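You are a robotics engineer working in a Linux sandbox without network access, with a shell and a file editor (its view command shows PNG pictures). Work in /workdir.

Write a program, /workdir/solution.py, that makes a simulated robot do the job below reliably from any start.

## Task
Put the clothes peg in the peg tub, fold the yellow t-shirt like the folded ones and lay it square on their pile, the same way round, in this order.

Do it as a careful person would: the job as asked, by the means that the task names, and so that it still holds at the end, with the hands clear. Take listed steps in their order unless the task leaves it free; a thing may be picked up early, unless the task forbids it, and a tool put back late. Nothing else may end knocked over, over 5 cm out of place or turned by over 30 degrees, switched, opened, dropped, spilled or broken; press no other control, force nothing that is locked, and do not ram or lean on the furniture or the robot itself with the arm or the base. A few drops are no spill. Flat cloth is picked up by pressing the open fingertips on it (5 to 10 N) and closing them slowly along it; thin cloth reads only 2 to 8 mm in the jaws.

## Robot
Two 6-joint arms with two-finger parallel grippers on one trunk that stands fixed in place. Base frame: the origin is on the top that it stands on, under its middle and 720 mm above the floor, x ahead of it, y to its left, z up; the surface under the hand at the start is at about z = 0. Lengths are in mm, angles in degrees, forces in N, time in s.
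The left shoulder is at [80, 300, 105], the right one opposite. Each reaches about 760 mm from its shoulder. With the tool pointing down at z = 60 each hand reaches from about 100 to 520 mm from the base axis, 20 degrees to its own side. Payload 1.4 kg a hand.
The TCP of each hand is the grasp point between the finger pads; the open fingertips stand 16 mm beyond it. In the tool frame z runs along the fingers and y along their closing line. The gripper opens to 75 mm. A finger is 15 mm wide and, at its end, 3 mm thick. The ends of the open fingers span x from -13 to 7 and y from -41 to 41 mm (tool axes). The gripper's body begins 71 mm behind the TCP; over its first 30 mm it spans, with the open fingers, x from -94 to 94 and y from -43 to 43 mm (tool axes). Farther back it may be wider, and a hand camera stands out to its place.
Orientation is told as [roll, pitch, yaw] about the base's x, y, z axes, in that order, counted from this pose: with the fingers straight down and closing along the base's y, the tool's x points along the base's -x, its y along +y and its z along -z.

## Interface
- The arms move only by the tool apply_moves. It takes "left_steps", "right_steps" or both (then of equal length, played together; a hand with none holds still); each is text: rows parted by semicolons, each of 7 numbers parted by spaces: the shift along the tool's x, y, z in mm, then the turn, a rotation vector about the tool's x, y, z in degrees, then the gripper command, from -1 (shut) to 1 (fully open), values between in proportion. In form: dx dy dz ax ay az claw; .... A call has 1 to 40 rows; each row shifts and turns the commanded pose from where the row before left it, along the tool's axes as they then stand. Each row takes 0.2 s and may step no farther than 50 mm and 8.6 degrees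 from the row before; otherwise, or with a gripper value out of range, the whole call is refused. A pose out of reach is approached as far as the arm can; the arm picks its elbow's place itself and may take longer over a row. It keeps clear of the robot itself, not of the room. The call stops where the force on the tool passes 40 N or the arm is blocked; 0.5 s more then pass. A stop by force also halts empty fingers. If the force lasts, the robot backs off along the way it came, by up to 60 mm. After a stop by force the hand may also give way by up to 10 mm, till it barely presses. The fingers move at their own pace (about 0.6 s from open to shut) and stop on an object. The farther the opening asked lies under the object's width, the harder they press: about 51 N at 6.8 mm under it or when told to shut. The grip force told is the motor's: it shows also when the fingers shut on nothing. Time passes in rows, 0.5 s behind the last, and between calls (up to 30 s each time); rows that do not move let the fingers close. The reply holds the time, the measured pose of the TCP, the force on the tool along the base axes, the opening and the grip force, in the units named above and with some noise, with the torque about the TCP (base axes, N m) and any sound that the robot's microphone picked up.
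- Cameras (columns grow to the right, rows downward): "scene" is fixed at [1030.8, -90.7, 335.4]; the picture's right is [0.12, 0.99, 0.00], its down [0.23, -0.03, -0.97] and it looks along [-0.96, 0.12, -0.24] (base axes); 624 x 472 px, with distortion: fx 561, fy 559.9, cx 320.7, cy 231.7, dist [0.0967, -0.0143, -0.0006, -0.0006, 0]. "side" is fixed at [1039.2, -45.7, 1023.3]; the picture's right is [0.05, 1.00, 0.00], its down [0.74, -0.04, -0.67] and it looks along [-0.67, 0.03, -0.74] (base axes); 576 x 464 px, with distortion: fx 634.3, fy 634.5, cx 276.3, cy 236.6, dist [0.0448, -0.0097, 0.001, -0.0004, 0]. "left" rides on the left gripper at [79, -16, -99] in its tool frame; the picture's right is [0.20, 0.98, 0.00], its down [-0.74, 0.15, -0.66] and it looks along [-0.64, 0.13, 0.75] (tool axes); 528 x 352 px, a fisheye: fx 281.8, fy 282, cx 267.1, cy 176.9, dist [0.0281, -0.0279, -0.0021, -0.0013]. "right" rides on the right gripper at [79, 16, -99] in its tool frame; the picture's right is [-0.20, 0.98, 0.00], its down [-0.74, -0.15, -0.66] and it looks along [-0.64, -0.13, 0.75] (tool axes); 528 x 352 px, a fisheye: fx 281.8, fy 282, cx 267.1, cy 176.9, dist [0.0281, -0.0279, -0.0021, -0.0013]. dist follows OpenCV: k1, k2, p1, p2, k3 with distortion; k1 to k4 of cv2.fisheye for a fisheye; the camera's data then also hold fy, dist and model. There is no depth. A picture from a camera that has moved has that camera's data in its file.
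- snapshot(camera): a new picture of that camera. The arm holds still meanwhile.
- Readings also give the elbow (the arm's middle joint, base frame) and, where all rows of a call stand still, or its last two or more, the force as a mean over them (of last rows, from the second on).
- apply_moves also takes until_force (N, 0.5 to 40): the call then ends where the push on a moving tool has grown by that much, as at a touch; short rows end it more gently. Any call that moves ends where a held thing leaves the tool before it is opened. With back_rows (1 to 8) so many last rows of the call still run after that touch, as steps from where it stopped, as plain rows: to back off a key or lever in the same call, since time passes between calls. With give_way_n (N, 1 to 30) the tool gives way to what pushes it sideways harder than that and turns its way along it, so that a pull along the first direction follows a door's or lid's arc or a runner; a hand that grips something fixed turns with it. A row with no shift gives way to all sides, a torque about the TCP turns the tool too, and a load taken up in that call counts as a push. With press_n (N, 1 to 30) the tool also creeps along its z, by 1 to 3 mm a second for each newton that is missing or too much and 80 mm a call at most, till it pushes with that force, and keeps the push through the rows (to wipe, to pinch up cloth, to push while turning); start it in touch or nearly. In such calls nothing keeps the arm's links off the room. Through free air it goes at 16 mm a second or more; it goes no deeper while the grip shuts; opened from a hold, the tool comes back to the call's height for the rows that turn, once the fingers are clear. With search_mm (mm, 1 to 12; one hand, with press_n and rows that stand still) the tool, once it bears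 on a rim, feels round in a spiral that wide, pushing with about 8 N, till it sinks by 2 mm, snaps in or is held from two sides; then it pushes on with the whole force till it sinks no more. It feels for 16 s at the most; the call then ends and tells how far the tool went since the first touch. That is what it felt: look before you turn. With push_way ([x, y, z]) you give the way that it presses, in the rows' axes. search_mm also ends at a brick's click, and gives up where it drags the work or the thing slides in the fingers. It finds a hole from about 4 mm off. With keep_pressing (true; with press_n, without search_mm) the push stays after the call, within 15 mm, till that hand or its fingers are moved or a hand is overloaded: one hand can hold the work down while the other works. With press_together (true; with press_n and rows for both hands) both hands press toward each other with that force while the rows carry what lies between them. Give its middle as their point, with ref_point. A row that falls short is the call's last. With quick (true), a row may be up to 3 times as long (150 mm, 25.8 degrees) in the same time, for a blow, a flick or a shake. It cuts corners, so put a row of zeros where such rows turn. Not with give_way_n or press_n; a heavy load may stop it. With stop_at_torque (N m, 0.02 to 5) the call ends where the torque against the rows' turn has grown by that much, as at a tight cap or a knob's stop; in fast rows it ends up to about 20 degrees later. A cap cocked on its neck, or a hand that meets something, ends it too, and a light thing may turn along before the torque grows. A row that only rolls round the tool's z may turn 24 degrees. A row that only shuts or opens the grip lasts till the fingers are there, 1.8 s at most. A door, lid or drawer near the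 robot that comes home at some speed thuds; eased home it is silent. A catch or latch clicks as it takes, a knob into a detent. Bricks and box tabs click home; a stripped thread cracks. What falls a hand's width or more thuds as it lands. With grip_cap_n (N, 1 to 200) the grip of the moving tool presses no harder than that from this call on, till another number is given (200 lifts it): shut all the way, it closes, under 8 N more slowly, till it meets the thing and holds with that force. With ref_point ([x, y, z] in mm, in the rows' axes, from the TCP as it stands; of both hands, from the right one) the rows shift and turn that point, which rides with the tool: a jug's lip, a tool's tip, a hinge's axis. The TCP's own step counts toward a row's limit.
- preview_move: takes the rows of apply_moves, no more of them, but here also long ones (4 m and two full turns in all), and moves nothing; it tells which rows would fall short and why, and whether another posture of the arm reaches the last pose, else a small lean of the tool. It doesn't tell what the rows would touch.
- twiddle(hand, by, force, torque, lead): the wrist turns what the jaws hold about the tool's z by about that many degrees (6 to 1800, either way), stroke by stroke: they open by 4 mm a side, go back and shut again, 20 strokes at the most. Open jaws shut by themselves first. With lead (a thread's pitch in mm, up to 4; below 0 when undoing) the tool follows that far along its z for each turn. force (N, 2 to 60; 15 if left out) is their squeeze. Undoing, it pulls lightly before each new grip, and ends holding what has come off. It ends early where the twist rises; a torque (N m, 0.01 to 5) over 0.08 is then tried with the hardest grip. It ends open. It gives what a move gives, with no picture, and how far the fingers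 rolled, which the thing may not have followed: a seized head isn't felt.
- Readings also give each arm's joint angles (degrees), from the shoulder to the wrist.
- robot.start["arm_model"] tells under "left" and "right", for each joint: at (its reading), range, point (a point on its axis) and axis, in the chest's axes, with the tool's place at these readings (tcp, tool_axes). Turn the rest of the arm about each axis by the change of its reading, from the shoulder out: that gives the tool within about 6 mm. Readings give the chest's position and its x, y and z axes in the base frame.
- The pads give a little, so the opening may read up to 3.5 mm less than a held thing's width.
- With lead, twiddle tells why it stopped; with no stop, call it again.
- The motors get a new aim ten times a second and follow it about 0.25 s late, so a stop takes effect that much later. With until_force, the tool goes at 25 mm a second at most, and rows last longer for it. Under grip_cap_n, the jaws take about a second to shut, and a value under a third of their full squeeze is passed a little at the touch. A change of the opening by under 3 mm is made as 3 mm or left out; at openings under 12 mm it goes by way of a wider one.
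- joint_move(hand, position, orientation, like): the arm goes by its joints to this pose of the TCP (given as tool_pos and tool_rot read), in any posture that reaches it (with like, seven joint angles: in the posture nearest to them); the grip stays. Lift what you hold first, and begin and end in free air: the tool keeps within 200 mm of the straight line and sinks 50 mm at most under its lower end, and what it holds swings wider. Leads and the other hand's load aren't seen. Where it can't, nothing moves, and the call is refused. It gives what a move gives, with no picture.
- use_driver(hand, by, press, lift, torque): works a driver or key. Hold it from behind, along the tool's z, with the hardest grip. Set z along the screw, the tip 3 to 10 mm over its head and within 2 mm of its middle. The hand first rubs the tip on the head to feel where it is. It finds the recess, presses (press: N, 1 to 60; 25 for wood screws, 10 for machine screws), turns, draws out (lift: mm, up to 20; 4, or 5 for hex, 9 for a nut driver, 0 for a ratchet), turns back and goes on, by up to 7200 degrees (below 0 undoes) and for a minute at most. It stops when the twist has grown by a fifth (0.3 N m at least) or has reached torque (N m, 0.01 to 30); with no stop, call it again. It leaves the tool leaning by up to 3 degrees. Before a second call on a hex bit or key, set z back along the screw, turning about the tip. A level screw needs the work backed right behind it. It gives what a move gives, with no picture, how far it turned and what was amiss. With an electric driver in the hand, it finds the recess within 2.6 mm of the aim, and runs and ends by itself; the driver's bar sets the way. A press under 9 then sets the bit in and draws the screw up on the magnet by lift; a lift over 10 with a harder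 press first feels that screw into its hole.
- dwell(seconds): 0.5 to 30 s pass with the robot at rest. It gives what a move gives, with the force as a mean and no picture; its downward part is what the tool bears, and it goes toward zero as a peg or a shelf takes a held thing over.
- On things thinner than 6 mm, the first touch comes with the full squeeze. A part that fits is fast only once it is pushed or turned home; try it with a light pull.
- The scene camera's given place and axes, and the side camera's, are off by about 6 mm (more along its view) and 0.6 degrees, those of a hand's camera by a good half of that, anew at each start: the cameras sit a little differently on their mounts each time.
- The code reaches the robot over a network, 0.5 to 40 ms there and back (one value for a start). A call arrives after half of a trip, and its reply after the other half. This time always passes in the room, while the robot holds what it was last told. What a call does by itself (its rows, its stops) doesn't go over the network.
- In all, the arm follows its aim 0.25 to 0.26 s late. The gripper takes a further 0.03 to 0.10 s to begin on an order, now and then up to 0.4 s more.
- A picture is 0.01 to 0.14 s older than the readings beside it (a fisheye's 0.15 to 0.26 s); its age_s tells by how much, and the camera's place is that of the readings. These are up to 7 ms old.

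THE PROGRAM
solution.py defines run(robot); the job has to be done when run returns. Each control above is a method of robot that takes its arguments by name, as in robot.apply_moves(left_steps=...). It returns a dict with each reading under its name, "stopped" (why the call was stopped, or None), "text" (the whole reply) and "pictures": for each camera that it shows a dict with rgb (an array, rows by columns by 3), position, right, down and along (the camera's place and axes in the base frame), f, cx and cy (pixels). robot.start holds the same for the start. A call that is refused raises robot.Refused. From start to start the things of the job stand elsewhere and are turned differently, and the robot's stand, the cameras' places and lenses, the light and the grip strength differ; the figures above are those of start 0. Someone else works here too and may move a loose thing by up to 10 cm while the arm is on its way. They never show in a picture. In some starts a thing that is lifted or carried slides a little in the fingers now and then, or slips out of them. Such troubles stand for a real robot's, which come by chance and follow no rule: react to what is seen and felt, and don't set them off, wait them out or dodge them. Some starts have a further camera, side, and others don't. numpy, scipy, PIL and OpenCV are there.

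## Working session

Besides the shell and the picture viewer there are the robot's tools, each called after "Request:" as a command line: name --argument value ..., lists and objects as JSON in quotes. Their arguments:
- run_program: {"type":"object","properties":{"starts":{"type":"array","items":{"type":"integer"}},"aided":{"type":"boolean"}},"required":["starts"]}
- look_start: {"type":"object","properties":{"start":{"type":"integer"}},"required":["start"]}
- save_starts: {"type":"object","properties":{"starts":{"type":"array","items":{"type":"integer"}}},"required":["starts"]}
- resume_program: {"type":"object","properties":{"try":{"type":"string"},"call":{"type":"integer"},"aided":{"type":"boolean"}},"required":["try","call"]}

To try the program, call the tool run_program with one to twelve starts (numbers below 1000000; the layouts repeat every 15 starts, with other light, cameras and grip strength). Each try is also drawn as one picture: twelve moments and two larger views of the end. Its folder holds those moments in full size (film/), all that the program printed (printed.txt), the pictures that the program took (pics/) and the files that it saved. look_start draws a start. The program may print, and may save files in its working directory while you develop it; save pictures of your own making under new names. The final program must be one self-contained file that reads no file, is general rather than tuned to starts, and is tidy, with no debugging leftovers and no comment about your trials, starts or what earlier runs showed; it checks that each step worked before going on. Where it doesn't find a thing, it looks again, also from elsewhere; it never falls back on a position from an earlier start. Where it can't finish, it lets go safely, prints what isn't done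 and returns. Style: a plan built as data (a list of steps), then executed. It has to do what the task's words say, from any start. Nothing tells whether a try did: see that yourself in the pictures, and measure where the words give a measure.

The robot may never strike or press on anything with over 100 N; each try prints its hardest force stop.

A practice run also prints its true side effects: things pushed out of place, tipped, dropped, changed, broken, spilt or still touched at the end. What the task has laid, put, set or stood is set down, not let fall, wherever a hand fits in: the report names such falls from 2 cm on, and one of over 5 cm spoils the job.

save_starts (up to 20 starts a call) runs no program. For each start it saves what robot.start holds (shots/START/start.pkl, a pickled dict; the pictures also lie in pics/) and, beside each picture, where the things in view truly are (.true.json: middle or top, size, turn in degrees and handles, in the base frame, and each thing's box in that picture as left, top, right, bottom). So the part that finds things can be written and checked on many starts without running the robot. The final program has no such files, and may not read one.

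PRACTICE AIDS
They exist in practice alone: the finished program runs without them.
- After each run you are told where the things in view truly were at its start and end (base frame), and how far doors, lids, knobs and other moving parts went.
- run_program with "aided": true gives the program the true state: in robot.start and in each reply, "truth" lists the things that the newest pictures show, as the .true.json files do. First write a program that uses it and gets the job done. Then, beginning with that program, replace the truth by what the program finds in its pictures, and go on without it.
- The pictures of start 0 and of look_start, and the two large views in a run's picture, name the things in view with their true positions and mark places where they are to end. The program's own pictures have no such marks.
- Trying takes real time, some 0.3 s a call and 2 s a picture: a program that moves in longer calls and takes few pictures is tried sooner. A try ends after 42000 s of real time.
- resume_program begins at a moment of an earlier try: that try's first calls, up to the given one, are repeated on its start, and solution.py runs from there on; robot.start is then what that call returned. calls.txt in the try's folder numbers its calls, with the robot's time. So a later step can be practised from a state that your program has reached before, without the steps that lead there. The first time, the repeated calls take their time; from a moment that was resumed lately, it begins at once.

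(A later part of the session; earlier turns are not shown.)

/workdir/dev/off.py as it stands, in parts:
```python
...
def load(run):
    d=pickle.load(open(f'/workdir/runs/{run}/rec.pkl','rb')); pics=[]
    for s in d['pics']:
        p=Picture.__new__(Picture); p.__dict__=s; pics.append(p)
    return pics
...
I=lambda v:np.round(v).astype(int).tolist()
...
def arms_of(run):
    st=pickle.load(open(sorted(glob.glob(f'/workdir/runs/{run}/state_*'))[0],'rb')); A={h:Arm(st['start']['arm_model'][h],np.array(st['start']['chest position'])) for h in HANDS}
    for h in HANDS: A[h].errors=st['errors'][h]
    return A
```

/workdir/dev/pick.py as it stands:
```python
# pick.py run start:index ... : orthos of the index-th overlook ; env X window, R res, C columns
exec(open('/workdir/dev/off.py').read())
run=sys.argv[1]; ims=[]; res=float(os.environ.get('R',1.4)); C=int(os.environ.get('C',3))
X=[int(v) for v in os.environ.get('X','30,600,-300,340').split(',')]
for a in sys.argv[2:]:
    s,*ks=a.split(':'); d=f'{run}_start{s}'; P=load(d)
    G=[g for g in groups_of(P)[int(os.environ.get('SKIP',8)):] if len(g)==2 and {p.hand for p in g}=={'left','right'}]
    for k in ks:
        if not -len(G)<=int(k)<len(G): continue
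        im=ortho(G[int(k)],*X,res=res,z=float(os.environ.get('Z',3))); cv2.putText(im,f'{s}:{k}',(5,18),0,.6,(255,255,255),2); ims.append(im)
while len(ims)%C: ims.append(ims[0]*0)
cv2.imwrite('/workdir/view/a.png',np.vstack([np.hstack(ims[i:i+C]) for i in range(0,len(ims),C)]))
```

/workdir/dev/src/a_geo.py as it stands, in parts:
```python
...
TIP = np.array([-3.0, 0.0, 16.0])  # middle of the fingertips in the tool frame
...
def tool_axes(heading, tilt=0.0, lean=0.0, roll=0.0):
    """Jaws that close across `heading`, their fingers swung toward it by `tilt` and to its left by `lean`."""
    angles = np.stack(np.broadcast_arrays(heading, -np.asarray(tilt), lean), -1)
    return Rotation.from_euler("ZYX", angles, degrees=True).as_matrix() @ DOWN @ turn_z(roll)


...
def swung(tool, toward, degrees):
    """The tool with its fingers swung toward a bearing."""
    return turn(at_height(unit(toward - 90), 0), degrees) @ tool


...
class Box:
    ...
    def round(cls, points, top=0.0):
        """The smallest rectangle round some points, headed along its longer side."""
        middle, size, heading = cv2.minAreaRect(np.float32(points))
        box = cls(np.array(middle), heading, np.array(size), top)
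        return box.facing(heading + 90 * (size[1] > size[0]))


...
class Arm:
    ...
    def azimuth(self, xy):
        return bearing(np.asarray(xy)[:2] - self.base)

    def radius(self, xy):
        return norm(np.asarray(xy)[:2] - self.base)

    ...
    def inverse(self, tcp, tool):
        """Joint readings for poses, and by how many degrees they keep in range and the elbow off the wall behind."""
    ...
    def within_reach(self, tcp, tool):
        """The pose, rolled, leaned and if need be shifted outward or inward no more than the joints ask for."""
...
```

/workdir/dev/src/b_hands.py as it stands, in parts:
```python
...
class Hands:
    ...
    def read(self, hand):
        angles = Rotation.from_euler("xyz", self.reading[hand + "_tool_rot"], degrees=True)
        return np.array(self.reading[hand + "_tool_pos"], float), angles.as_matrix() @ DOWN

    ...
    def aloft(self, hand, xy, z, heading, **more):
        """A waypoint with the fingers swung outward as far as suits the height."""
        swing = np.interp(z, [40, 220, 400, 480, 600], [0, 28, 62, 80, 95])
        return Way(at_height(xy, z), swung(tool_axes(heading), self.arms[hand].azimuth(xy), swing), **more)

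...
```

View /workdir/view/a.png

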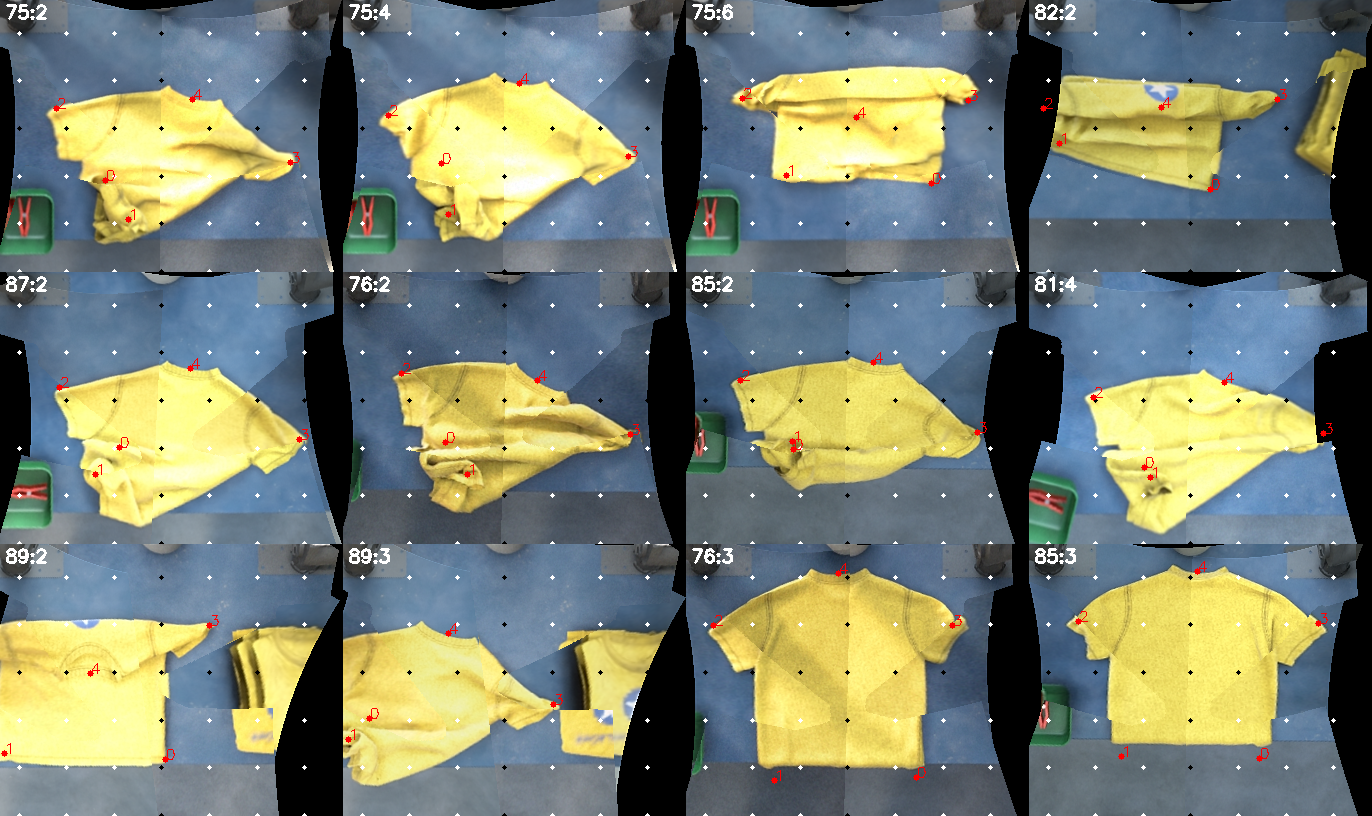

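```bash
cd /workdir; grep -h -B1 -A1 "reach\|blocked" runs/041_start{77,81,82,87}/log.txt | grep -v "^RECOVER\|^--" | cut -c1-520 | head -24
cat > dev/t_path.py <<'E'
exec(open('/workdir/dev/off.py').read())
A=arms_of('041_start81')
print(A['left'].range, A['left'].links, A['left'].hand, A['left'].shoulder)
class H(Hands):
    def __init__(s): s.arms=A
h=H()
for hand,pts in (('left',[(350,245,420),(300,230,300),(260,245,340),(222,230,290),(228,230,250),(262,235,185)]),('right',[(350,-245,420),(330,-240,430),(270,-260,520),(225,-245,465),(245,-245,425),(315,-237,360)])):
    a=A[hand]
    for x,y,z in pts:
        w=h.aloft(hand,(x,y),z,0); tcp,tool=a.within_reach(w.tip-w.tool@TIP,w.tool); j,m=a.inverse(tcp,tool)
        print(hand,x,y,z,I(tcp+tool@TIP),I(j),round(float(m)),'wrist r',round(a.radius(tcp-tool@a.hand)))
E
python3 dev/t_path.py
```

```text
[97 911s 119+1.1] take_up |l [238,268,116]e[0,0,-4] h3 t12 lv-3 F[-2,0,-5] op2.9 |r [403,-161,117]e[-1,1,-3] h36 t12 lv-2 F[-5,-2,-5] op2.5
[98 1010s 122+3.6] lay_shoulders_first the left upper arm leant on something, up to 12 N stopped in row 14 (left hand): the arm was blocked; the commanded pose is now the measured one |l [236,236,318]e[14,6,28] h-22 t94 lv-22 F[3,0,4] op2.9 |r [241,-245,471]e[16,0,6] h23 t120 lv10 F[0,0,-1] op2.3
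[99 1074s 126+3.1] recover |l [241,199,44]e[1,-1,-1] h-1 t1 lv-1 F[1,-1,2] op2.9 |r [245,-197,45]e[5,3,0] h0 t1 lv1 F[-2,-2,-2] op2.5
[219 2743s 278+0.8] stretch |l [349,322,417]e[-1,-13,-3] h1 t66 lv4 F[1,0,6] op2.7 |r [350,-273,418]e[0,12,-2] h4 t66 lv5 F[2,4,7] op2.1 T [[343,75,220],[352,322,430],[393,146,122],[350,-276,434],[369,-116,215]]
[220 2777s 282+3.1] lay_shoulders_first left hand out of reach, approached as far as the arm can: row 11 (row 11: the arm can't take that pose from this posture; short by 11.0 mm and 8.0 degrees) the left upper arm leant on something, up to 12 N stopped in row 12 (left hand): the arm was blocked; the commanded pose is now the measured one |l [238,239,318]e[16,9,28] h-22 t95 lv-21 F[5,0,3] op2.7 |r [242,-245,470]e[17,0,5] h22 t120 lv10 F[0,0,-1] op2.1
[222 2829s 286+4.0] recover |l [238,207,46]e[-2,7,1] h-0 t1 lv0 F[-1,0,2] op2.7 |r [246,-194,49]e[5,6,4] h-0 t2 lv2 F[4,1,3] op1.9
[97 973s 119+1.2] take_up |l [244,222,118]e[1,-2,-2] h-15 t12 lv-2 F[-3,2,-3] op4.2 |r [422,-138,118]e[-1,1,-2] h52 t12 lv-5 F[-6,-2,-5] op2.3
[98 1077s 122+3.5] lay_shoulders_first left hand out of reach, approached as far as the arm can: row 13 (row 13: joint 5 at its end (1 is at the shoulder); short by 13.0 mm and 10.0 degrees) |l [230,233,302]e[8,3,12] h-23 t93 lv-22 F[1,1,-3] op4.2 |r [243,-246,442]e[18,-1,-23] h11 t73 lv18 F[0,0,3] op2.3
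[100 1094s 123+1.0] lay_shoulders_first left hand out of reach, approached as far as the arm can: row 2 (row 2: the arm can't take that pose from this posture; short by 3.0 mm and 17.0 degrees) the left upper arm leant on something, up to 16 N stopped in row 3 (left hand): the arm was blocked (upper arm on something outside); the commanded pose is now the measured one |l [233,236,297]e[-139,-29,275] h-24 t94 lv-22 F[0,0,-1] op4.2 |r [240,-243,436]e[-240,-83,266] h11 t71 lv18 F[-1,0,-6] op2.3
[101 1164s 126+3.1] recover the left upper arm leant on something, up to 5 N |l [239,193,47]e[-1,-7,2] h-0 t2 lv-2 F[3,0,2] op4.2 |r [248,-202,52]e[7,-2,7] h-1 t2 lv1 F[-4,-1,-1] op2.3
[155 1935s 191+1.2] take_up |l [240,132,119]e[-2,-1,-1] h-1 t12 lv-8 F[-2,3,-4] op2.4 |r [334,-278,119]e[0,1,-1] h25 t12 lv-3 F[1,1,-2] op3.9
[159 2046s 197+6.3] lay_shoulders_first right hand out of reach, approached as far as the arm can: row 3 (row 3: joint 4 at its end (1 is at the shoulder); short by 1.0 mm and 9.0 degrees) |l [225,115,294]e[3,-2,4] h-9 t42 lv-30 F[2,0,2] op2.4 |r [220,-366,478]e[-5,-7,13] h24 t120 lv50 F[-1,1,0] op3.9
[163 2121s 202+5.4] recover right hand out of reach, approached as far as the arm can: row 1 (row 1: the arm can't take that pose from this posture; short by 20.0 mm and 20.0 degrees) |l [239,115,294]e[-1,1,249] h-8 t42 lv-29 F[-1,-1,0] op2.4 |r [234,-260,482]e[-6,-41,437] h13 t96 lv-1 F[0,0,-3] op3.6
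[164 2143s 204+1.3] recover |l [238,116,294]e[0,0,0] h-8 t42 lv-29 F[0,1,1] op44.4
[237 2912s 299+0.7] stretch |l [347,199,420]e[-3,-14,0] h-13 t66 lv-17 F[-1,-3,-7] op2.4 |r [350,-373,415]e[0,17,-5] h-7 t65 lv-14 F[1,3,6] op4.2 T [[349,199,417],[375,-4,215],[381,-357,336],[359,-49,163],[328,-287,297]]
[241 2944s 305+5.4] lay_shoulders_first right hand out of reach, approached as far as the arm can: row 1 (row 1: the arm can't take that pose from this posture; short by 1.0 mm and 21.0 degrees) |l [226,117,294]e[4,1,4] h-9 t42 lv-30 F[1,0,0] op2.4 |r [228,-363,468]e[3,-4,3] h-20 t93 lv-0 F[-1,1,2] op3.3
[242 2973s 308+3.5] recover |l [236,118,45]e[-4,1,0] h0 t1 lv-1 F[-2,2,0] op2.4 |r [241,-219,46]e[1,0,1] h-0 t2 lv1 F[-6,-1,-2] op2.7
[144 1744s 182+3.9] lay_shoulders_first |l [226,232,266]e[4,2,-24] h13 t66 lv-51 F[-1,1,0] op2.2 |r [229,-241,461]e[4,4,-4] h21 t102 lv18 F[1,1,3] op2.6
[147 1772s 184+2.4] lay_shoulders_first the left upper arm leant on something, up to 18 N stopped in row 3 (left hand): the arm was blocked; the commanded pose is now the measured one |l [247,239,279]e[-125,-26,257] h-18 t89 lv-37 F[-3,8,6] op2.2 |r [241,-240,431]e[-239,-80,261] h11 t68 lv18 F[-1,-4,1] op2.6
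[148 1810s 187+3.0] recover the left upper arm leant on something, up to 20 N |l [254,194,38]e[7,-6,-7] h-0 t3 lv-1 F[-1,-1,2] op2.2 |r [244,-208,46]e[3,-8,1] h-1 t1 lv-0 F[-2,-1,1] op2.6
[186 2339s 237+4.0] lay_shoulders_first |l [218,207,284]e[-4,-23,-6] h5 t71 lv-58 F[-2,-6,1] op2.2 |r [214,-214,453]e[-11,31,-12] h27 t100 lv17 F[-1,6,1] op1.9
[189 2414s 243+6.5] lay_shoulders_first right hand out of reach, approached as far as the arm can: row 22 (row 22: joint 4 at its end (1 is at the shoulder); short by 11.0 mm and 2.0 degrees) |l [402,250,29]e[30,-15,7] h6 t14 lv-13 F[-2,-13,3] op2.2 |r [485,-178,192]e[5,-18,22] h1 t22 lv11 F[6,12,3] op1.9
[191 2440s 245+1.9] lay_shoulders_first |l [407,298,110]e[-15,38,-18] h6 t1 lv1 F[-3,1,-1] op40.3 |r [506,-182,72]e[46,-87,2] h-7 t15 lv-7 F[0,0,0] op39.8
[[-148.  173.]
 [ -88.  118.]
 [   2.  175.]
 [ -88.   88.]
 [   2.  178.]
 [-118.  118.]] (264.015037450521, 252.18423820691098, 74.02466353245589) [4.39653588e+01 7.08329775e-02 1.66354429e+02] [ 20.00099998 105.        ]
left 350 245 420 [350, 245, 420] [8, -20, 69, 64, 87, 10] 15 wrist r 144
left 300 230 300 [300, 230, 300] [12, -23, 86, 75, 87, 13] 12 wrist r 154
left 260 245 340 [260, 245, 340] [9, -31, 82, 79, 85, 11] 4 wrist r 92
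left 222 230 290 [225, 229, 302] [-62, -62, 121, 77, 7, -22] 5 wrist r 17
left 228 230 250 [228, 230, 250] [15, -31, 96, 83, 86, 16] 4 wrist r 119
left 262 235 185 [262, 235, 185] [14, -24, 106, 75, 88, 14] 12 wrist r 179
right 350 -245 420 [350, -245, 420] [8, -20, 69, 64, 87, 10] 15 wrist r 144
right 330 -240 430 [330, -240, 430] [8, -23, 70, 65, 86, 11] 12 wrist r 121
right 270 -260 520 [270, -260, 520] [-1, -28, 56, 66, 78, 10] 7 wrist r 36
right 225 -245 465 [220, -247, 478] [-64, -67, 144, -68, 39, 97] 8 wrist r 13
right 245 -245 425 [245, -245, 424] [1, -31, 66, 80, 76, 10] 4 wrist r 45
right 315 -237 360 [315, -237, 360] [10, -23, 77, 72, 87, 11] 12 wrist r 138
```

```bash
cd /workdir; cat > dev/t_path.py <<'E'
exec(open('/workdir/dev/off.py').read())
A=arms_of('041_start81'); a=A['left']
def best(x,y,z):
    az=a.azimuth((x,y)); nom=np.interp(z, [40, 220, 400, 480, 600], [0, 28, 62, 80, 95])
    out=[]
    for d in range(-80,81,10):
        for sw in range(0,121,5):
            tool=swung(tool_axes(0),az+d,sw); tcp=np.array([x,y,z])-tool@TIP
            j,m=a.inverse(tcp,tool); r=a.radius(tcp-tool@a.hand)
            out.append((min(m,(r-40)/5),d,sw,I(j),round(float(m)),round(r)))
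    b=max(out); return f'{b[0]:.0f} d{b[1]} s{b[2]}'
for z in 250,290,340,400,465,520:
    for y in 120,180,230,280,350:
        print(z,y,' | '.join(f'{x}: '+best(x,y,z) for x in (225,245,265,285)))
E
python3 dev/t_path.py
```

```text
250 120 225: 20 d30 s50 | 245: 23 d40 s65 | 265: 25 d40 s65 | 285: 24 d40 s60
250 180 225: 13 d30 s60 | 245: 17 d30 s55 | 265: 18 d30 s70 | 285: 21 d40 s65
250 230 225: 7 d20 s50 | 245: 9 d30 s60 | 265: 16 d30 s70 | 285: 14 d40 s70
250 280 225: 5 d20 s50 | 245: 8 d20 s65 | 265: 12 d30 s70 | 285: 12 d30 s45
250 350 225: 6 d-20 s55 | 245: 7 d-20 s65 | 265: 15 d-30 s70 | 285: 13 d-30 s45
290 120 225: 18 d30 s60 | 245: 21 d30 s60 | 265: 24 d40 s70 | 285: 25 d40 s70
290 180 225: 11 d20 s50 | 245: 15 d30 s65 | 265: 18 d30 s65 | 285: 18 d30 s55
290 230 225: 6 d20 s55 | 245: 9 d20 s55 | 265: 16 d30 s75 | 285: 15 d30 s80
290 280 225: 1 d10 s40 | 245: 8 d20 s60 | 265: 9 d20 s80 | 285: 12 d30 s60
290 350 225: 2 d-20 s55 | 245: 8 d-20 s60 | 265: 10 d-30 s75 | 285: 13 d-30 s75
340 120 225: 16 d30 s70 | 245: 20 d30 s65 | 265: 23 d30 s65 | 285: 22 d30 s65
340 180 225: 8 d20 s60 | 245: 12 d30 s75 | 265: 18 d30 s70 | 285: 19 d30 s70
340 230 225: 3 d10 s50 | 245: 7 d20 s65 | 265: 12 d20 s60 | 285: 17 d30 s75
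340 280 225: 2 d10 s55 | 245: 3 d10 s50 | 265: 10 d20 s70 | 285: 14 d30 s75
340 350 225: 2 d-10 s55 | 245: 5 d-20 s70 | 265: 10 d-20 s65 | 285: 16 d-30 s75
400 120 225: 16 d30 s75 | 245: 18 d30 s75 | 265: 21 d30 s75 | 285: 24 d30 s75
400 180 225: 6 d-20 s80 | 245: 9 d20 s70 | 265: 16 d30 s80 | 285: 20 d30 s75
400 230 225: 1 d0 s60 | 245: 6 d20 s80 | 265: 10 d20 s70 | 285: 15 d30 s80
400 280 225: -2 d0 s60 | 245: 2 d-10 s70 | 265: 10 d-20 s80 | 285: 13 d20 s70
400 350 225: -1 d0 s60 | 245: 4 d10 s70 | 265: 10 d20 s75 | 285: 13 d-30 s80
465 120 225: 15 d30 s120 | 245: 18 d30 s80 | 265: 21 d30 s80 | 285: 24 d30 s80
465 180 225: 6 d-20 s85 | 245: 12 d-20 s80 | 265: 16 d30 s115 | 285: 19 d30 s120
465 230 225: -2 d-10 s120 | 245: 6 d20 s120 | 265: 10 d-20 s85 | 285: 18 d30 s110
465 280 225: -6 d0 s70 | 245: 1 d-10 s120 | 265: 10 d-20 s110 | 285: 14 d30 s105
465 350 225: -5 d0 s70 | 245: 3 d10 s80 | 265: 11 d20 s85 | 285: 14 d-30 s110
520 120 225: 15 d30 s120 | 245: 17 d30 s120 | 265: 20 d30 s120 | 285: 23 d30 s85
520 180 225: 6 d-10 s85 | 245: 14 d30 s120 | 265: 16 d30 s120 | 285: 19 d30 s120
520 230 225: -2 d-10 s120 | 245: 6 d20 s120 | 265: 13 d-20 s85 | 285: 18 d30 s120
520 280 225: -55 d0 s70 | 245: 1 d-10 s120 | 265: 10 d-20 s115 | 285: 17 d30 s110
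520 350 225: -41 d0 s75 | 245: 6 d-20 s120 | 265: 8 d20 s100 | 285: 18 d-30 s115
```

```bash
cd /workdir; ls -d runs/03[2-6]*; ls runs/034*/pics | grep png | tail -12; cat > dev/t_pile.py <<'E'
exec(open('/workdir/dev/off.py').read())
P=load(sys.argv[1]); last=None
for p in P:
    t={k:I(v['centre'])+[round(v.get('turn',v.get('yaw',0)))] for k,v in p.truth.items() if k.startswith('folded')}
    if t!=last: print(p.call,t)
    last=t
print(P[-1].truth['folded'+'' if 0 else [k for k in P[-1].truth if k.startswith('folded')][-1]])
print(P[-1].truth['yellow t-shirt'])
E
python3 dev/t_pile.py 041_start89
```

```text
runs/032_start12
runs/033_start12
runs/034_start12
runs/035_start30
runs/035_start31
runs/035_start32
runs/035_start33
runs/035_start34
runs/035_start35
runs/035_start36
runs/035_start37
runs/035_start38
runs/035_start39
runs/035_start40
runs/035_start44
runs/036_start45
runs/036_start51
runs/036_start52
runs/036_start55
182_side.png
190_side.png
191_scene.png
193_side.png
195_side.png
198_left.png
200_side.png
3 {'folded yellow t-shirt2': [323, 239, 52, 94], 'folded yellow t-shirt1': [316, 229, 31, 96], 'folded yellow t-shirt0': [320, 238, 10, 93]}
104 {'folded yellow t-shirt2': [327, 249, 52, 91], 'folded yellow t-shirt1': [318, 241, 31, 92], 'folded yellow t-shirt0': [325, 246, 10, 91]}
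122 {'folded yellow t-shirt2': [333, 220, 52, 88], 'folded yellow t-shirt1': [327, 231, 31, 91], 'folded yellow t-shirt0': [332, 260, 10, 89]}
153 {'folded yellow t-shirt2': [328, 245, 52, 87], 'folded yellow t-shirt1': [321, 268, 31, 91], 'folded yellow t-shirt0': [323, 309, 10, 91], 'folded yellow t-shirt3': [332, 225, 79, 86]}
191 {'folded yellow t-shirt2': [311, 246, 52, 94], 'folded yellow t-shirt1': [313, 274, 31, 92], 'folded yellow t-shirt0': [319, 314, 10, 92], 'folded yellow t-shirt3': [325, 236, 63, 90], 'folded yellow t-shirt4': [330, 182, 103, 80]}
{'name': 'folded yellow t-shirt', 'centre': [330.0, 182.0, 103.0], 'size': [215.0, 244.0, 21.0], 'yaw': 80.0, 'tilt': 69, 'foot_top_z': [-16.0, 222.0]}
{'name': 'yellow t-shirt', 'centre': [401.0, -165.0, 12.0], 'corners': [[298.0, 46.0, 13.0], [319.0, -369.0, 4.0], [521.0, -292.0, -15.0], [408.0, 53.0, 9.0]], 'top_z': 71.0, 'own_corners': [[400.0, -189.0, 2.0], [447.0, -320.0, 1.0], [311.0, -361.0, 2.0], [365.0, 25.0, 2.0]], 'lies_open': 0.49, 'neck': [270.0, -132.0, 11.0]}
```

```bash
cd /workdir; python3 - <<'E'
import cv2,numpy as np
d='runs/034_start12/pics/'
ims=[cv2.imread(d+f) for f in ('182_side.png','190_side.png','193_side.png','195_side.png','200_side.png','198_left.png')]
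ims=[cv2.resize(i[60:330,200:576],(460,330)) if k<5 else cv2.resize(i[:, 40:-40],(460,330)) for k,i in enumerate(ims)]
cv2.imwrite('view/a.png',np.vstack([np.hstack(ims[:3]),np.hstack(ims[3:])]))
E
tail -12 runs/034_start12/log.txt | cut -c1-260; sed -n '/^\[10[0-9]/,/^\[15[4-9]/p' runs/041_start89/log.txt | cut -c1-150 | grep -v "stretch\|nip " | head -30
```

```text
== page
[148 85s 180+1.6] page  |r [273,-494,400] h-40 t62 lv-0.9 F[2,1,6] op74.4/0 T [[167,54,2],[147,-113,2],[258,-84,27],[283,48,28]] [170,-22,2]
[149 86s 182+1.8] <lambda>  |l [259,-135,79]e[-3,1,1] h-0 t28 lv-0.0 F[3,-12,4] op45.0/0 T [[167,54,2],[147,-113,2],[258,-84,27],[283,48,28]] [170,-22,2]
[150 87s 183+0.8] <lambda>  |l [262,-134,40]e[0,2,-1] h-0 t28 lv0.1 F[2,-13,2] op45.0/0 T [[167,54,2],[147,-113,2],[258,-84,27],[283,48,28]] [170,-22,2]
[151 90s 183+0.7] <lambda>  |l [262,-136,22]e[0,0,3] h0 t28 lv-0.3 F[-3,11,-3] op45.0/0 T [[167,54,2],[147,-113,2],[258,-84,27],[283,48,28]] [170,-22,2]
[152 109s 185+1.9] <lambda>  |l [262,-123,8]e[0,-8,5] h-0 t28 lv-1.5 F[0,-8,10] op5.1/57 T [[166,52,2],[148,-122,2],[257,-90,18],[282,44,28]] [170,-27,3]
[153 136s 188+3.0] page  |l [306,279,130]e[1,-1,0] h3 t15 lv-10.0 F[-6,-1,-5] op5.1/57 T [[164,135,18],[205,247,111],[301,270,81],[302,156,11]] [206,233,40]
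[156 158s 190+2.3] page  |l [212,518,90]e[1,-3,0] h21 t1 lv-1.0 F[-2,-6,-3] op4.8/57 T [[135,292,17],[136,444,89],[225,473,67],[268,338,9]] [157,395,45]
[158 178s 192+1.7] page  |l [170,629,83]e[2,-6,3] h20 t12 lv-11.5 F[-4,-12,-3] op4.8/57 T [[115,384,15],[102,553,77],[192,580,67],[239,439,39]] [123,493,71]
[160 195s 194+1.9] page  |l [155,669,168]e[1,-1,-4] h22 t11 lv9.1 F[-3,-6,-4] op30.0/0 T [[115,384,14],[93,563,76],[193,579,67],[238,442,36]] [123,489,70]
[161 196s 196+1.4] page  |l [194,506,250] h57 t20 lv1.9 F[-1,-1,-1] op75.0/0 T [[115,384,14],[93,563,76],[193,579,67],[238,442,36]] [123,489,70]
[163 198s 197+1.3] page  |l [343,200,324] h98 t59 lv-32.1 F[-2,0,-2] op75.0/0 T [[115,384,14],[93,563,76],[193,579,67],[238,442,36]] [123,489,70]
[100 1040s 120+4.7] draw_on |l [245,105,18]e[0,-9,4] h0 t3 lv-2 F[-1,0,0] op3.6 |r [241,-414,14]e[-4,5,0] h-0 t1 lv1 F[-5,4,-1] op2.7
[102 1065s 121+1.4] let_go |l [236,113,109]e[-4,3,1] h0 t2 lv-2 F[-3,0,-5] op35.6 |r [234,-417,101]e[-1,2,-3] h-0 t2 lv2 F[-3,2,-4] op35.6
[103 1067s 123+1.7] overlook |l [295,134,341] h83 t62 lv-38 F[-1,-3,-2] op74.6 |r [362,-264,335] h-111 t62 lv34 F[0,-1,-1] op74.6 T [[483,8,2],[469,-3
fit [315,-363] 89 0.3 face 1 [0.6 0.6 0.1 0.6 0.  0.1] hem ('[485,-172]', 178, 348)
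[113 1244s 135+1.3] take_up |l [221,60,118]e[-2,-1,-2] h24 t12 lv-12 F[5,-5,2] op3.2 |r [446,-324,115]e[2,1,-5] h10 t12 lv-2 F[-3,0,-4] op2.5
[114 1304s 138+3.0] lay_shoulders_first |l [223,50,290]e[1,-2,0] h-8 t42 lv-34 F[1,0,1] op3.2 |r [228,-419,463]e[3,3,-2] h-24 t74 lv-35 F[0,-3,-5] op2
[116 1351s 140+2.8] lay_shoulders_first |l [370,88,23]e[-2,1,1] h0 t1 lv-1 F[0,1,2] op3.1 |r [481,-346,169]e[1,-8,-1] h-1 t21 lv-2 F[-8,1,-5] op2.4
[118 1381s 142+2.0] lay_shoulders_first |l [391,101,120]e[1,3,-3] h0 t6 lv-3 F[-1,1,-2] op40.0 |r [447,-277,72]e[-1,-4,2] h0 t5 lv-0 F[1,0,1] op40.5
[120 1397s 144+1.2] let_go |r [448,-276,159]e[1,1,-3] h0 t11 lv0 F[-5,-1,-4] op40.5
[121 1408s 145+1.7] overlook |l [294,129,343] h83 t62 lv-38 F[1,-1,1] op75.0 |r [361,-262,337] h-111 t62 lv34 F[0,-2,1] op75.0 T [[397,-285,2],[440,-3
fit [211,-134] -11 0.38 face 1 [0.5 1.  0.  0.4 0.5 0.5] hem None
[128 1466s 153+1.1] take_up |l [317,1,119]e[-5,2,-1] h-129 t12 lv12 F[-5,7,-6] op2.8 |r [245,-309,118]e[1,1,-2] h108 t10 lv-10 F[-1,0,-4] op2.0
[134 1613s 163+4.0] draw_on |l [197,90,19]e[3,-5,5] h-128 t1 lv1 F[2,-3,0] op2.7 |r [196,-256,13]e[1,5,-1] h128 t2 lv-2 F[0,-1,0] op1.8
[136 1634s 164+1.4] let_go |l [190,96,109]e[-2,1,0] h-128 t1 lv1 F[-1,6,-5] op35.7 |r [189,-265,102]e[-2,-5,-1] h128 t1 lv-1 F[-1,3,-3] op35.8
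[137 1644s 167+2.7] overlook |l [297,132,342] h83 t62 lv-38 F[-3,-4,-4] op74.8 |r [361,-261,334] h-111 t63 lv35 F[-1,2,-2] op74.8 T [[530,67,-117],[53
fit [146,-76] -2 0.46 face 1 [1.  0.9 0.4 0.5 0.3 0.9] hem ('[499,-80]', -180, 348)
[144 1731s 174+1.2] take_up |l [336,107,116]e[2,0,-4] h-25 t12 lv-3 F[-4,3,-5] op3.6 |r [467,-230,121]e[0,2,1] h10 t12 lv1 F[10,1,4] op1.8
[145 1779s 177+3.1] lay_shoulders_first |l [228,25,312]e[6,-27,22] h-14 t49 lv-40 F[2,-6,4] op3.8 |r [237,-400,449]e[12,23,-16] h-16 t70 lv-32 F[0,2,2
[147 1833s 180+2.8] lay_shoulders_first |l [380,67,26]e[8,-20,4] h0 t5 lv-5 F[-7,0,-1] op3.6 |r [472,-325,163]e[-8,12,-7] h1 t19 lv1 F[-10,3,-7] op1.8
[149 1864s 182+2.0] lay_shoulders_first |l [400,82,125]e[0,5,-1] h-0 t9 lv-6 F[-2,1,0] op39.8 |r [447,-278,73]e[-1,-6,3] h-0 t5 lv0 F[-2,-1,-1] op39.8
[151 1882s 183+1.4] let_go |r [448,-279,163]e[1,-1,0] h-0 t11 lv0 F[9,0,6] op39.8
[152 1890s 185+1.8] overlook |l [300,131,344] h82 t62 lv-39 F[-1,0,-2] op74.8 |r [359,-264,337] h-111 t63 lv35 F[0,-2,3] op74.8 T [[355,-199,2],[473,-
fit [315,-276] 25 0.37 face 1 [0.8 0.7 0.1 0.  0.6 0. ] hem None
```

View /workdir/view/a.png

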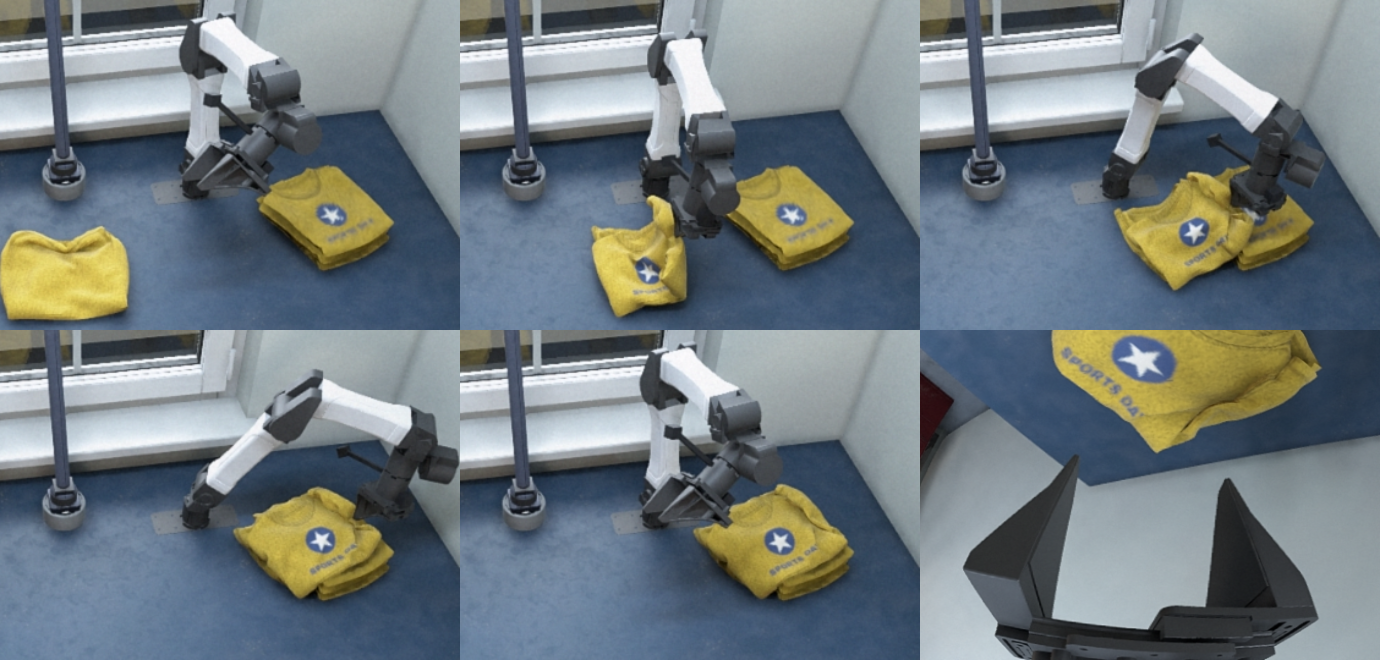

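```bash
cd /workdir; sed -n 55,101p dev/old/e13.py | cut -c1-260; for r in runs/02[6-9]* runs/03[0-3]*; do echo $r $(grep "^==" $r/log.txt | tr -d '=\n') $(ls $r/pics | grep -c side.png); done
```

```text
def nip(job,grabs,opening=40,depth=26,ln=12,force=8,tilt=0):
    """grabs: hand -> (edge point, heading, side): the cloth lies toward heading+90*side"""
    hands=job.hands; T={h:bent_tilt(hands.arms[h],at_height(e,50),hd,ln*sd,tilt) for h,(e,hd,sd) in grabs.items()}
    def W(z,op=opening,**k):
        out={}
        for h,(e,hd,sd) in grabs.items():
            xy=np.array(e)+unit(hd+90*sd)*(depth-op/2-2)
            out[h]=TW((*xy,z+(op/2+2)*np.sin(np.radians(ln))+7*np.sin(np.radians(T[h]))),hd,T[h],ln*sd,opening=op,**k)
        return out
    go=lambda L,**k:hands.move({h:[w[h] for w in L] for h in grabs},**k)
    go([W(120),W(75)],**FAST); go([W(38)]); go([W(15)],fine=True)
    go([W(2,press=force-1,rows=2),W(1,12,press=force,rows=3),W(0,4,press=force)],fine=True,touching=True)
    return T
def half3(job):
    hands=job.hands; yl,yr=122,-88; yc=(yl+yr)/2; s=(yl-yr)/2-20; xg=510
    nip(job,{'left':((xg,yl),0,-1),'right':((xg,yr),0,1)})
    def W(x,z,ln,roll,t=0,y=5,s=s): return (TW((x,y+s,z),0,t,-ln,roll),TW((x,y-s,z),0,t,ln,-roll))
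    both(job,[W(505,70,25,15,20,y=10),W(495,150,45,45,25),W(470,205,50,75,30)],speed=150,rest=2); snap(hands,'scene')
    xn=corner(4)[0]-20; say('neck top',xn); y=corner(4)[1]; xf=xn+245; R=241-28
    A=lambda a,k=1:(xf+R*np.cos(np.radians(a)),R*np.sin(np.radians(a))*k+18)
    both(job,[W(*A(105,.85),50,105,20,y),W(*A(130,.8),50,130,5,y)],speed=150); snap(hands,'side')
    both(job,[W(*A(160,.7),50,155,0,y),W(*A(180),50,165,0,y)],speed=150); snap(hands,'side')
    both(job,[(Way(opening=20),)*2,W(xf-R,50,50,165,0,y,s+40),W(xf-R+30,150,30,120,0,y,s+80)],speed=200)
    look(job,'half')
def t4(job):
    hands=job.hands; h='left'; n=corner(4); g=np.array([n[0]+30,n[1]]); tau=20
    hands.move({'right':[Way(joints=PARK)]},**FAST)
    nip(job,{h:((n[0]-3,n[1]),-90,1)},opening=55,depth=42,tilt=tau)
    hands.move({h:[TW((g[0]+25,g[1],90),-90,tau,30),TW((g[0]+110,g[1],210),-90,tau,25),TW((g[0]+190,g[1]+30,300),-80,tau+15,10)]},speed=180); snap(hands,'side','scene')
    c=np.array([208,552.]); yaw=111; a=unit(yaw-90)
    P=lambda s,z,d,t=tau:TW((*(c+a*s),62+z),yaw,t,-d)
    hands.move({h:[TW((440,300,320),10,45),P(125,245,25,35)]},speed=200,rest=4); snap(hands,'side')
    hands.move({h:[P(125,205,25,30),P(50,140,30),P(-30,65,35),P(-75,22,40)]},speed=130); snap(hands,'side')
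    hands.move({h:[Way(opening=22),P(-110,45,40),P(-125,120,20)]},speed=150)
    hands.move({h:[Way((170,440,250),50,10)]},rest=2); job.pics=[hands.picture(h)]
    hands.move({h:[Way(joints=LOOK)]},**FAST); snap(hands,'side')
def half3(job):
    hands=job.hands; yl,yr=122,-88; yc=(yl+yr)/2; s=(yl-yr)/2-7; xg=512
    nip(job,{'left':((xg,yl),0,-1),'right':((xg,yr),0,1)})
    def W(x,z,ln,roll,t=0,y=5,s=s): return (TW((x,y+s,z),0,t,-ln,roll),TW((x,y-s,z),0,t,ln,-roll))
    both(job,[W(535,35,25,5,25,y=10),W(570,60,35,20,30,y=0)],speed=150,rest=1); snap(hands,'side')
    xn=corner(4)[0]-20; say('neck top',xn); y=corner(4)[1]; xf=xn+245; R=241-30
    A=lambda a,k=1:(xf+R*np.cos(np.radians(a)),R*np.sin(np.radians(a))*k+18)
    both(job,[W(*A(50,.8),42,50,25,y/2),W(*A(95,.85),42,95,15,y),W(*A(130,.8),40,122,5,y)],speed=150); snap(hands,'side','scene')
    both(job,[W(*A(160,.7),38,143,0,y),W(*A(180),36,152,0,y)],speed=150); snap(hands,'side')
    both(job,[(Way(opening=20),)*2,W(xf-R,60,30,145,0,y,s+30),W(xf-R+40,150,15,110,10,y,s+60)],speed=200)
    look(job,'half')
runs/026_start12 lay_b half_x 5
runs/027_start12 sleeves2 lay_c fold_sleeves 6
runs/028_start12 let_go hems sleeves3 6
runs/029_start12 sleeve_r half2 4
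runs/030_start12 t2grab t2carry 6
runs/031_start12 half3 2
runs/032_start12 half3 3
runs/033_start12 half3 t4 9
```

```bash
cd /workdir; python3 - <<'E'
import cv2,numpy as np,glob
a=sorted(glob.glob('runs/030_start12/pics/*_side.png'))[-4:]+sorted(glob.glob('runs/033_start12/pics/*_side.png'))[-4:]
print(a)
ims=[cv2.resize(cv2.imread(f)[40:340,230:576],(346,300)) for f in a]
cv2.imwrite('view/a.png',np.vstack([np.hstack(ims[:4]),np.hstack(ims[4:])]))
E
grep -n "def t2grab" -A22 dev/old/e1[23].py | cut -c1-250 | head -30
```

```text
['runs/030_start12/pics/187_side.png', 'runs/030_start12/pics/190_side.png', 'runs/030_start12/pics/193_side.png', 'runs/030_start12/pics/198_side.png', 'runs/033_start12/pics/189_side.png', 'runs/033_start12/pics/192_side.png', 'runs/033_start12/pics/194_side.png', 'runs/033_start12/pics/200_side.png']
dev/old/e13.py:13:def t2grab(job):
dev/old/e13.py-14-    scoop(job,(162,108),-90,0)
dev/old/e13.py-15-def t2carry(job):
dev/old/e13.py-16-    hands=job.hands; h='left'; c=np.array([208,552.]); yaw=111; b=unit(yaw)
dev/old/e13.py-17-    hands.move({h:[lean((170,50,90),0,-90,40),lean((200,0,200),0,-90,30),lean((300,30,280),0,-60,35),Way((370,250,320),0,50)]},speed=200); snap(hands,'side','scene')
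dev/old/e13.py-18-    P=lambda s,z,d:lean((*(c+b*s),62+z),yaw-90,yaw,d)
dev/old/e13.py-19-    hands.move({h:[P(60,250,60),P(95,225,60)]},speed=200,rest=2); snap(hands,'side','scene')
dev/old/e13.py-20-    hands.move({h:[P(80,180,55),P(0,110,50),P(-60,45,45),P(-82,14,45)]},speed=130); snap(hands,'side','scene')
dev/old/e13.py-21-    hands.move({h:[Way(opening=25),P(-125,25,45),P(-150,120,30)]},speed=150)
dev/old/e13.py-22-    hands.move({h:[Way((260,480,260),60,40)]},rest=2); job.pics=[hands.picture(h)]; snap(hands,'side','scene')
dev/old/e13.py-23-def TW(tip,hd,tilt=0,ln=0,roll=0,**k):
dev/old/e13.py-24-    w=Way(tip,hd,**k); w.tool=turn_z(hd)@turn([0,-1,0],tilt)@turn([1,0,0],ln)@DOWN@turn_z(roll); return w
dev/old/e13.py-25-def half3(job):
dev/old/e13.py-26-    hands=job.hands; yl,yr=122,-92; yc=(yl+yr)/2; s=(yl-yr)/2-14; xg=512
dev/old/e13.py-27-    pinch2(job,{'left':((xg,yc+s),-5),'right':((xg,yc-s),5)},n=0,opening=40,z=1)
dev/old/e13.py-28-    def W(x,z,ln,roll,t=0,y=5,s=s-4): return (TW((x,y+s,z),0,t,-ln,roll),TW((x,y-s,z),0,t,ln,-roll))
dev/old/e13.py-29-    job.W=None
dev/old/e13.py-30-    both(job,[W(515,70,25,15,15,y=10),W(510,150,45,45,25),W(500,205,50,70,30)],speed=150,rest=2); snap(hands,'side','scene')
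dev/old/e13.py-31-    xn=corner(4)[0]-20; say('neck top',xn); y=corner(4)[1]; xf=xn+245; R=241-28
dev/old/e13.py-32-    A=lambda a,k=1:(xf+R*np.cos(np.radians(a)),R*np.sin(np.radians(a))*k+18)
dev/old/e13.py-33-    both(job,[W(*A(95,.85),50,100,20,y),W(*A(130,.8),50,130,5,y),W(*A(160,.7),50,155,0,y),W(*A(180),50,165,0,y)],speed=150); snap(hands,'side')
dev/old/e13.py-34-    both(job,[(Way(opening=20),)*2,W(xf-R,50,50,165,0,y,s+40),W(xf-R+30,150,30,120,0,y,s+80)],speed=200)
dev/old/e13.py-35-    look(job,'half')
```

View /workdir/view/a.png

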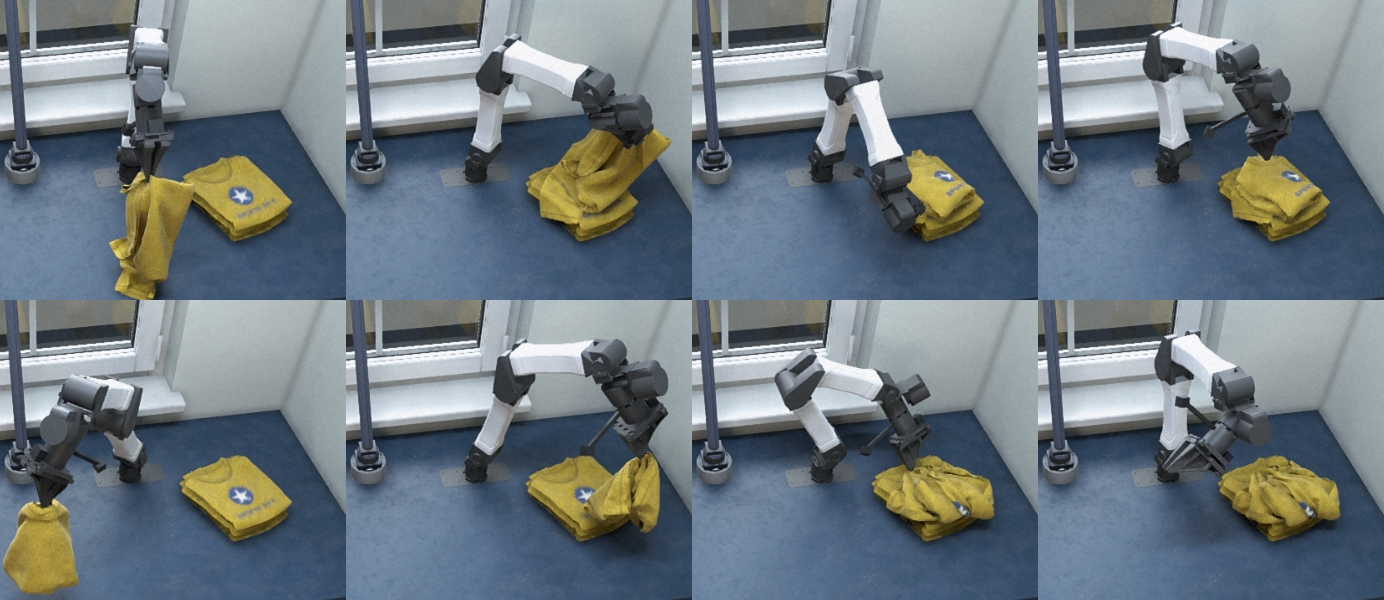

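```bash
cd /workdir; X=40,540,-290,290 R=1.7 C=4 python3 dev/pick.py 041 76:-5:-4:-2:-1 85:-5:-4:-2:-1; python3 - <<'E'
import cv2,numpy as np,glob
a=cv2.imread('/workdir/view/a.png')
f=sorted(glob.glob('/workdir/runs/041_start76/pics/*_s[ic]*.png'))[-2:]+sorted(glob.glob('/workdir/runs/041_start85/pics/*_s[ic]*.png'))[-2:]
print(f)
b=np.hstack([cv2.resize(cv2.imread(x)[100:400,100:470],(a.shape[1]//4,280)) for x in f])
cv2.imwrite('/workdir/view/a.png',np.vstack([a[:,:b.shape[1]],b]))
E
grep -h "overlook" runs/041_start76/log.txt | tail -7 | sed 's/.* T //'; grep -h "overlook" runs/041_start85/log.txt | tail -7 | sed 's/.* T //'
```

```text
['/workdir/runs/041_start76/pics/200_side.png', '/workdir/runs/041_start76/pics/202_side.png', '/workdir/runs/041_start85/pics/200_side.png', '/workdir/runs/041_start85/pics/203_side.png']
[[521,143,-61],[526,-155,-65],[202,-282,2],[201,220,8],[92,-20,2]]
[[521,143,-61],[526,-155,-65],[202,-282,2],[201,220,8],[92,-20,2]]
[[510,57,-59],[522,-154,-73],[207,-279,3],[250,199,8],[100,-14,2]]
[[510,58,-59],[522,-154,-73],[206,-278,3],[257,-19,12],[100,-14,2]]
[[508,74,-64],[518,-116,-42],[275,-249,6],[265,-18,12],[108,-23,2]]
[[507,74,-66],[520,-116,-43],[283,11,31],[280,11,15],[111,-20,2]]
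[[267,33,36],[244,-76,50],[288,8,25],[284,7,13],[116,-20,2]]
[[481,144,-103],[476,-146,-101],[192,-236,1],[197,267,8],[87,14,2]]
[[481,144,-103],[476,-146,-101],[192,-236,1],[197,267,8],[87,14,2]]
[[484,87,-78],[472,-147,-107],[192,-236,1],[266,233,9],[94,20,2]]
[[485,87,-78],[472,-147,-107],[192,-236,1],[267,13,15],[92,20,2]]
[[483,93,-82],[462,-112,-56],[272,-195,2],[272,14,15],[99,12,2]]
[[482,94,-82],[464,-114,-61],[268,1,21],[274,14,14],[101,9,2]]
[[321,46,50],[317,-84,45],[273,5,11],[281,16,7],[103,9,2]]
```

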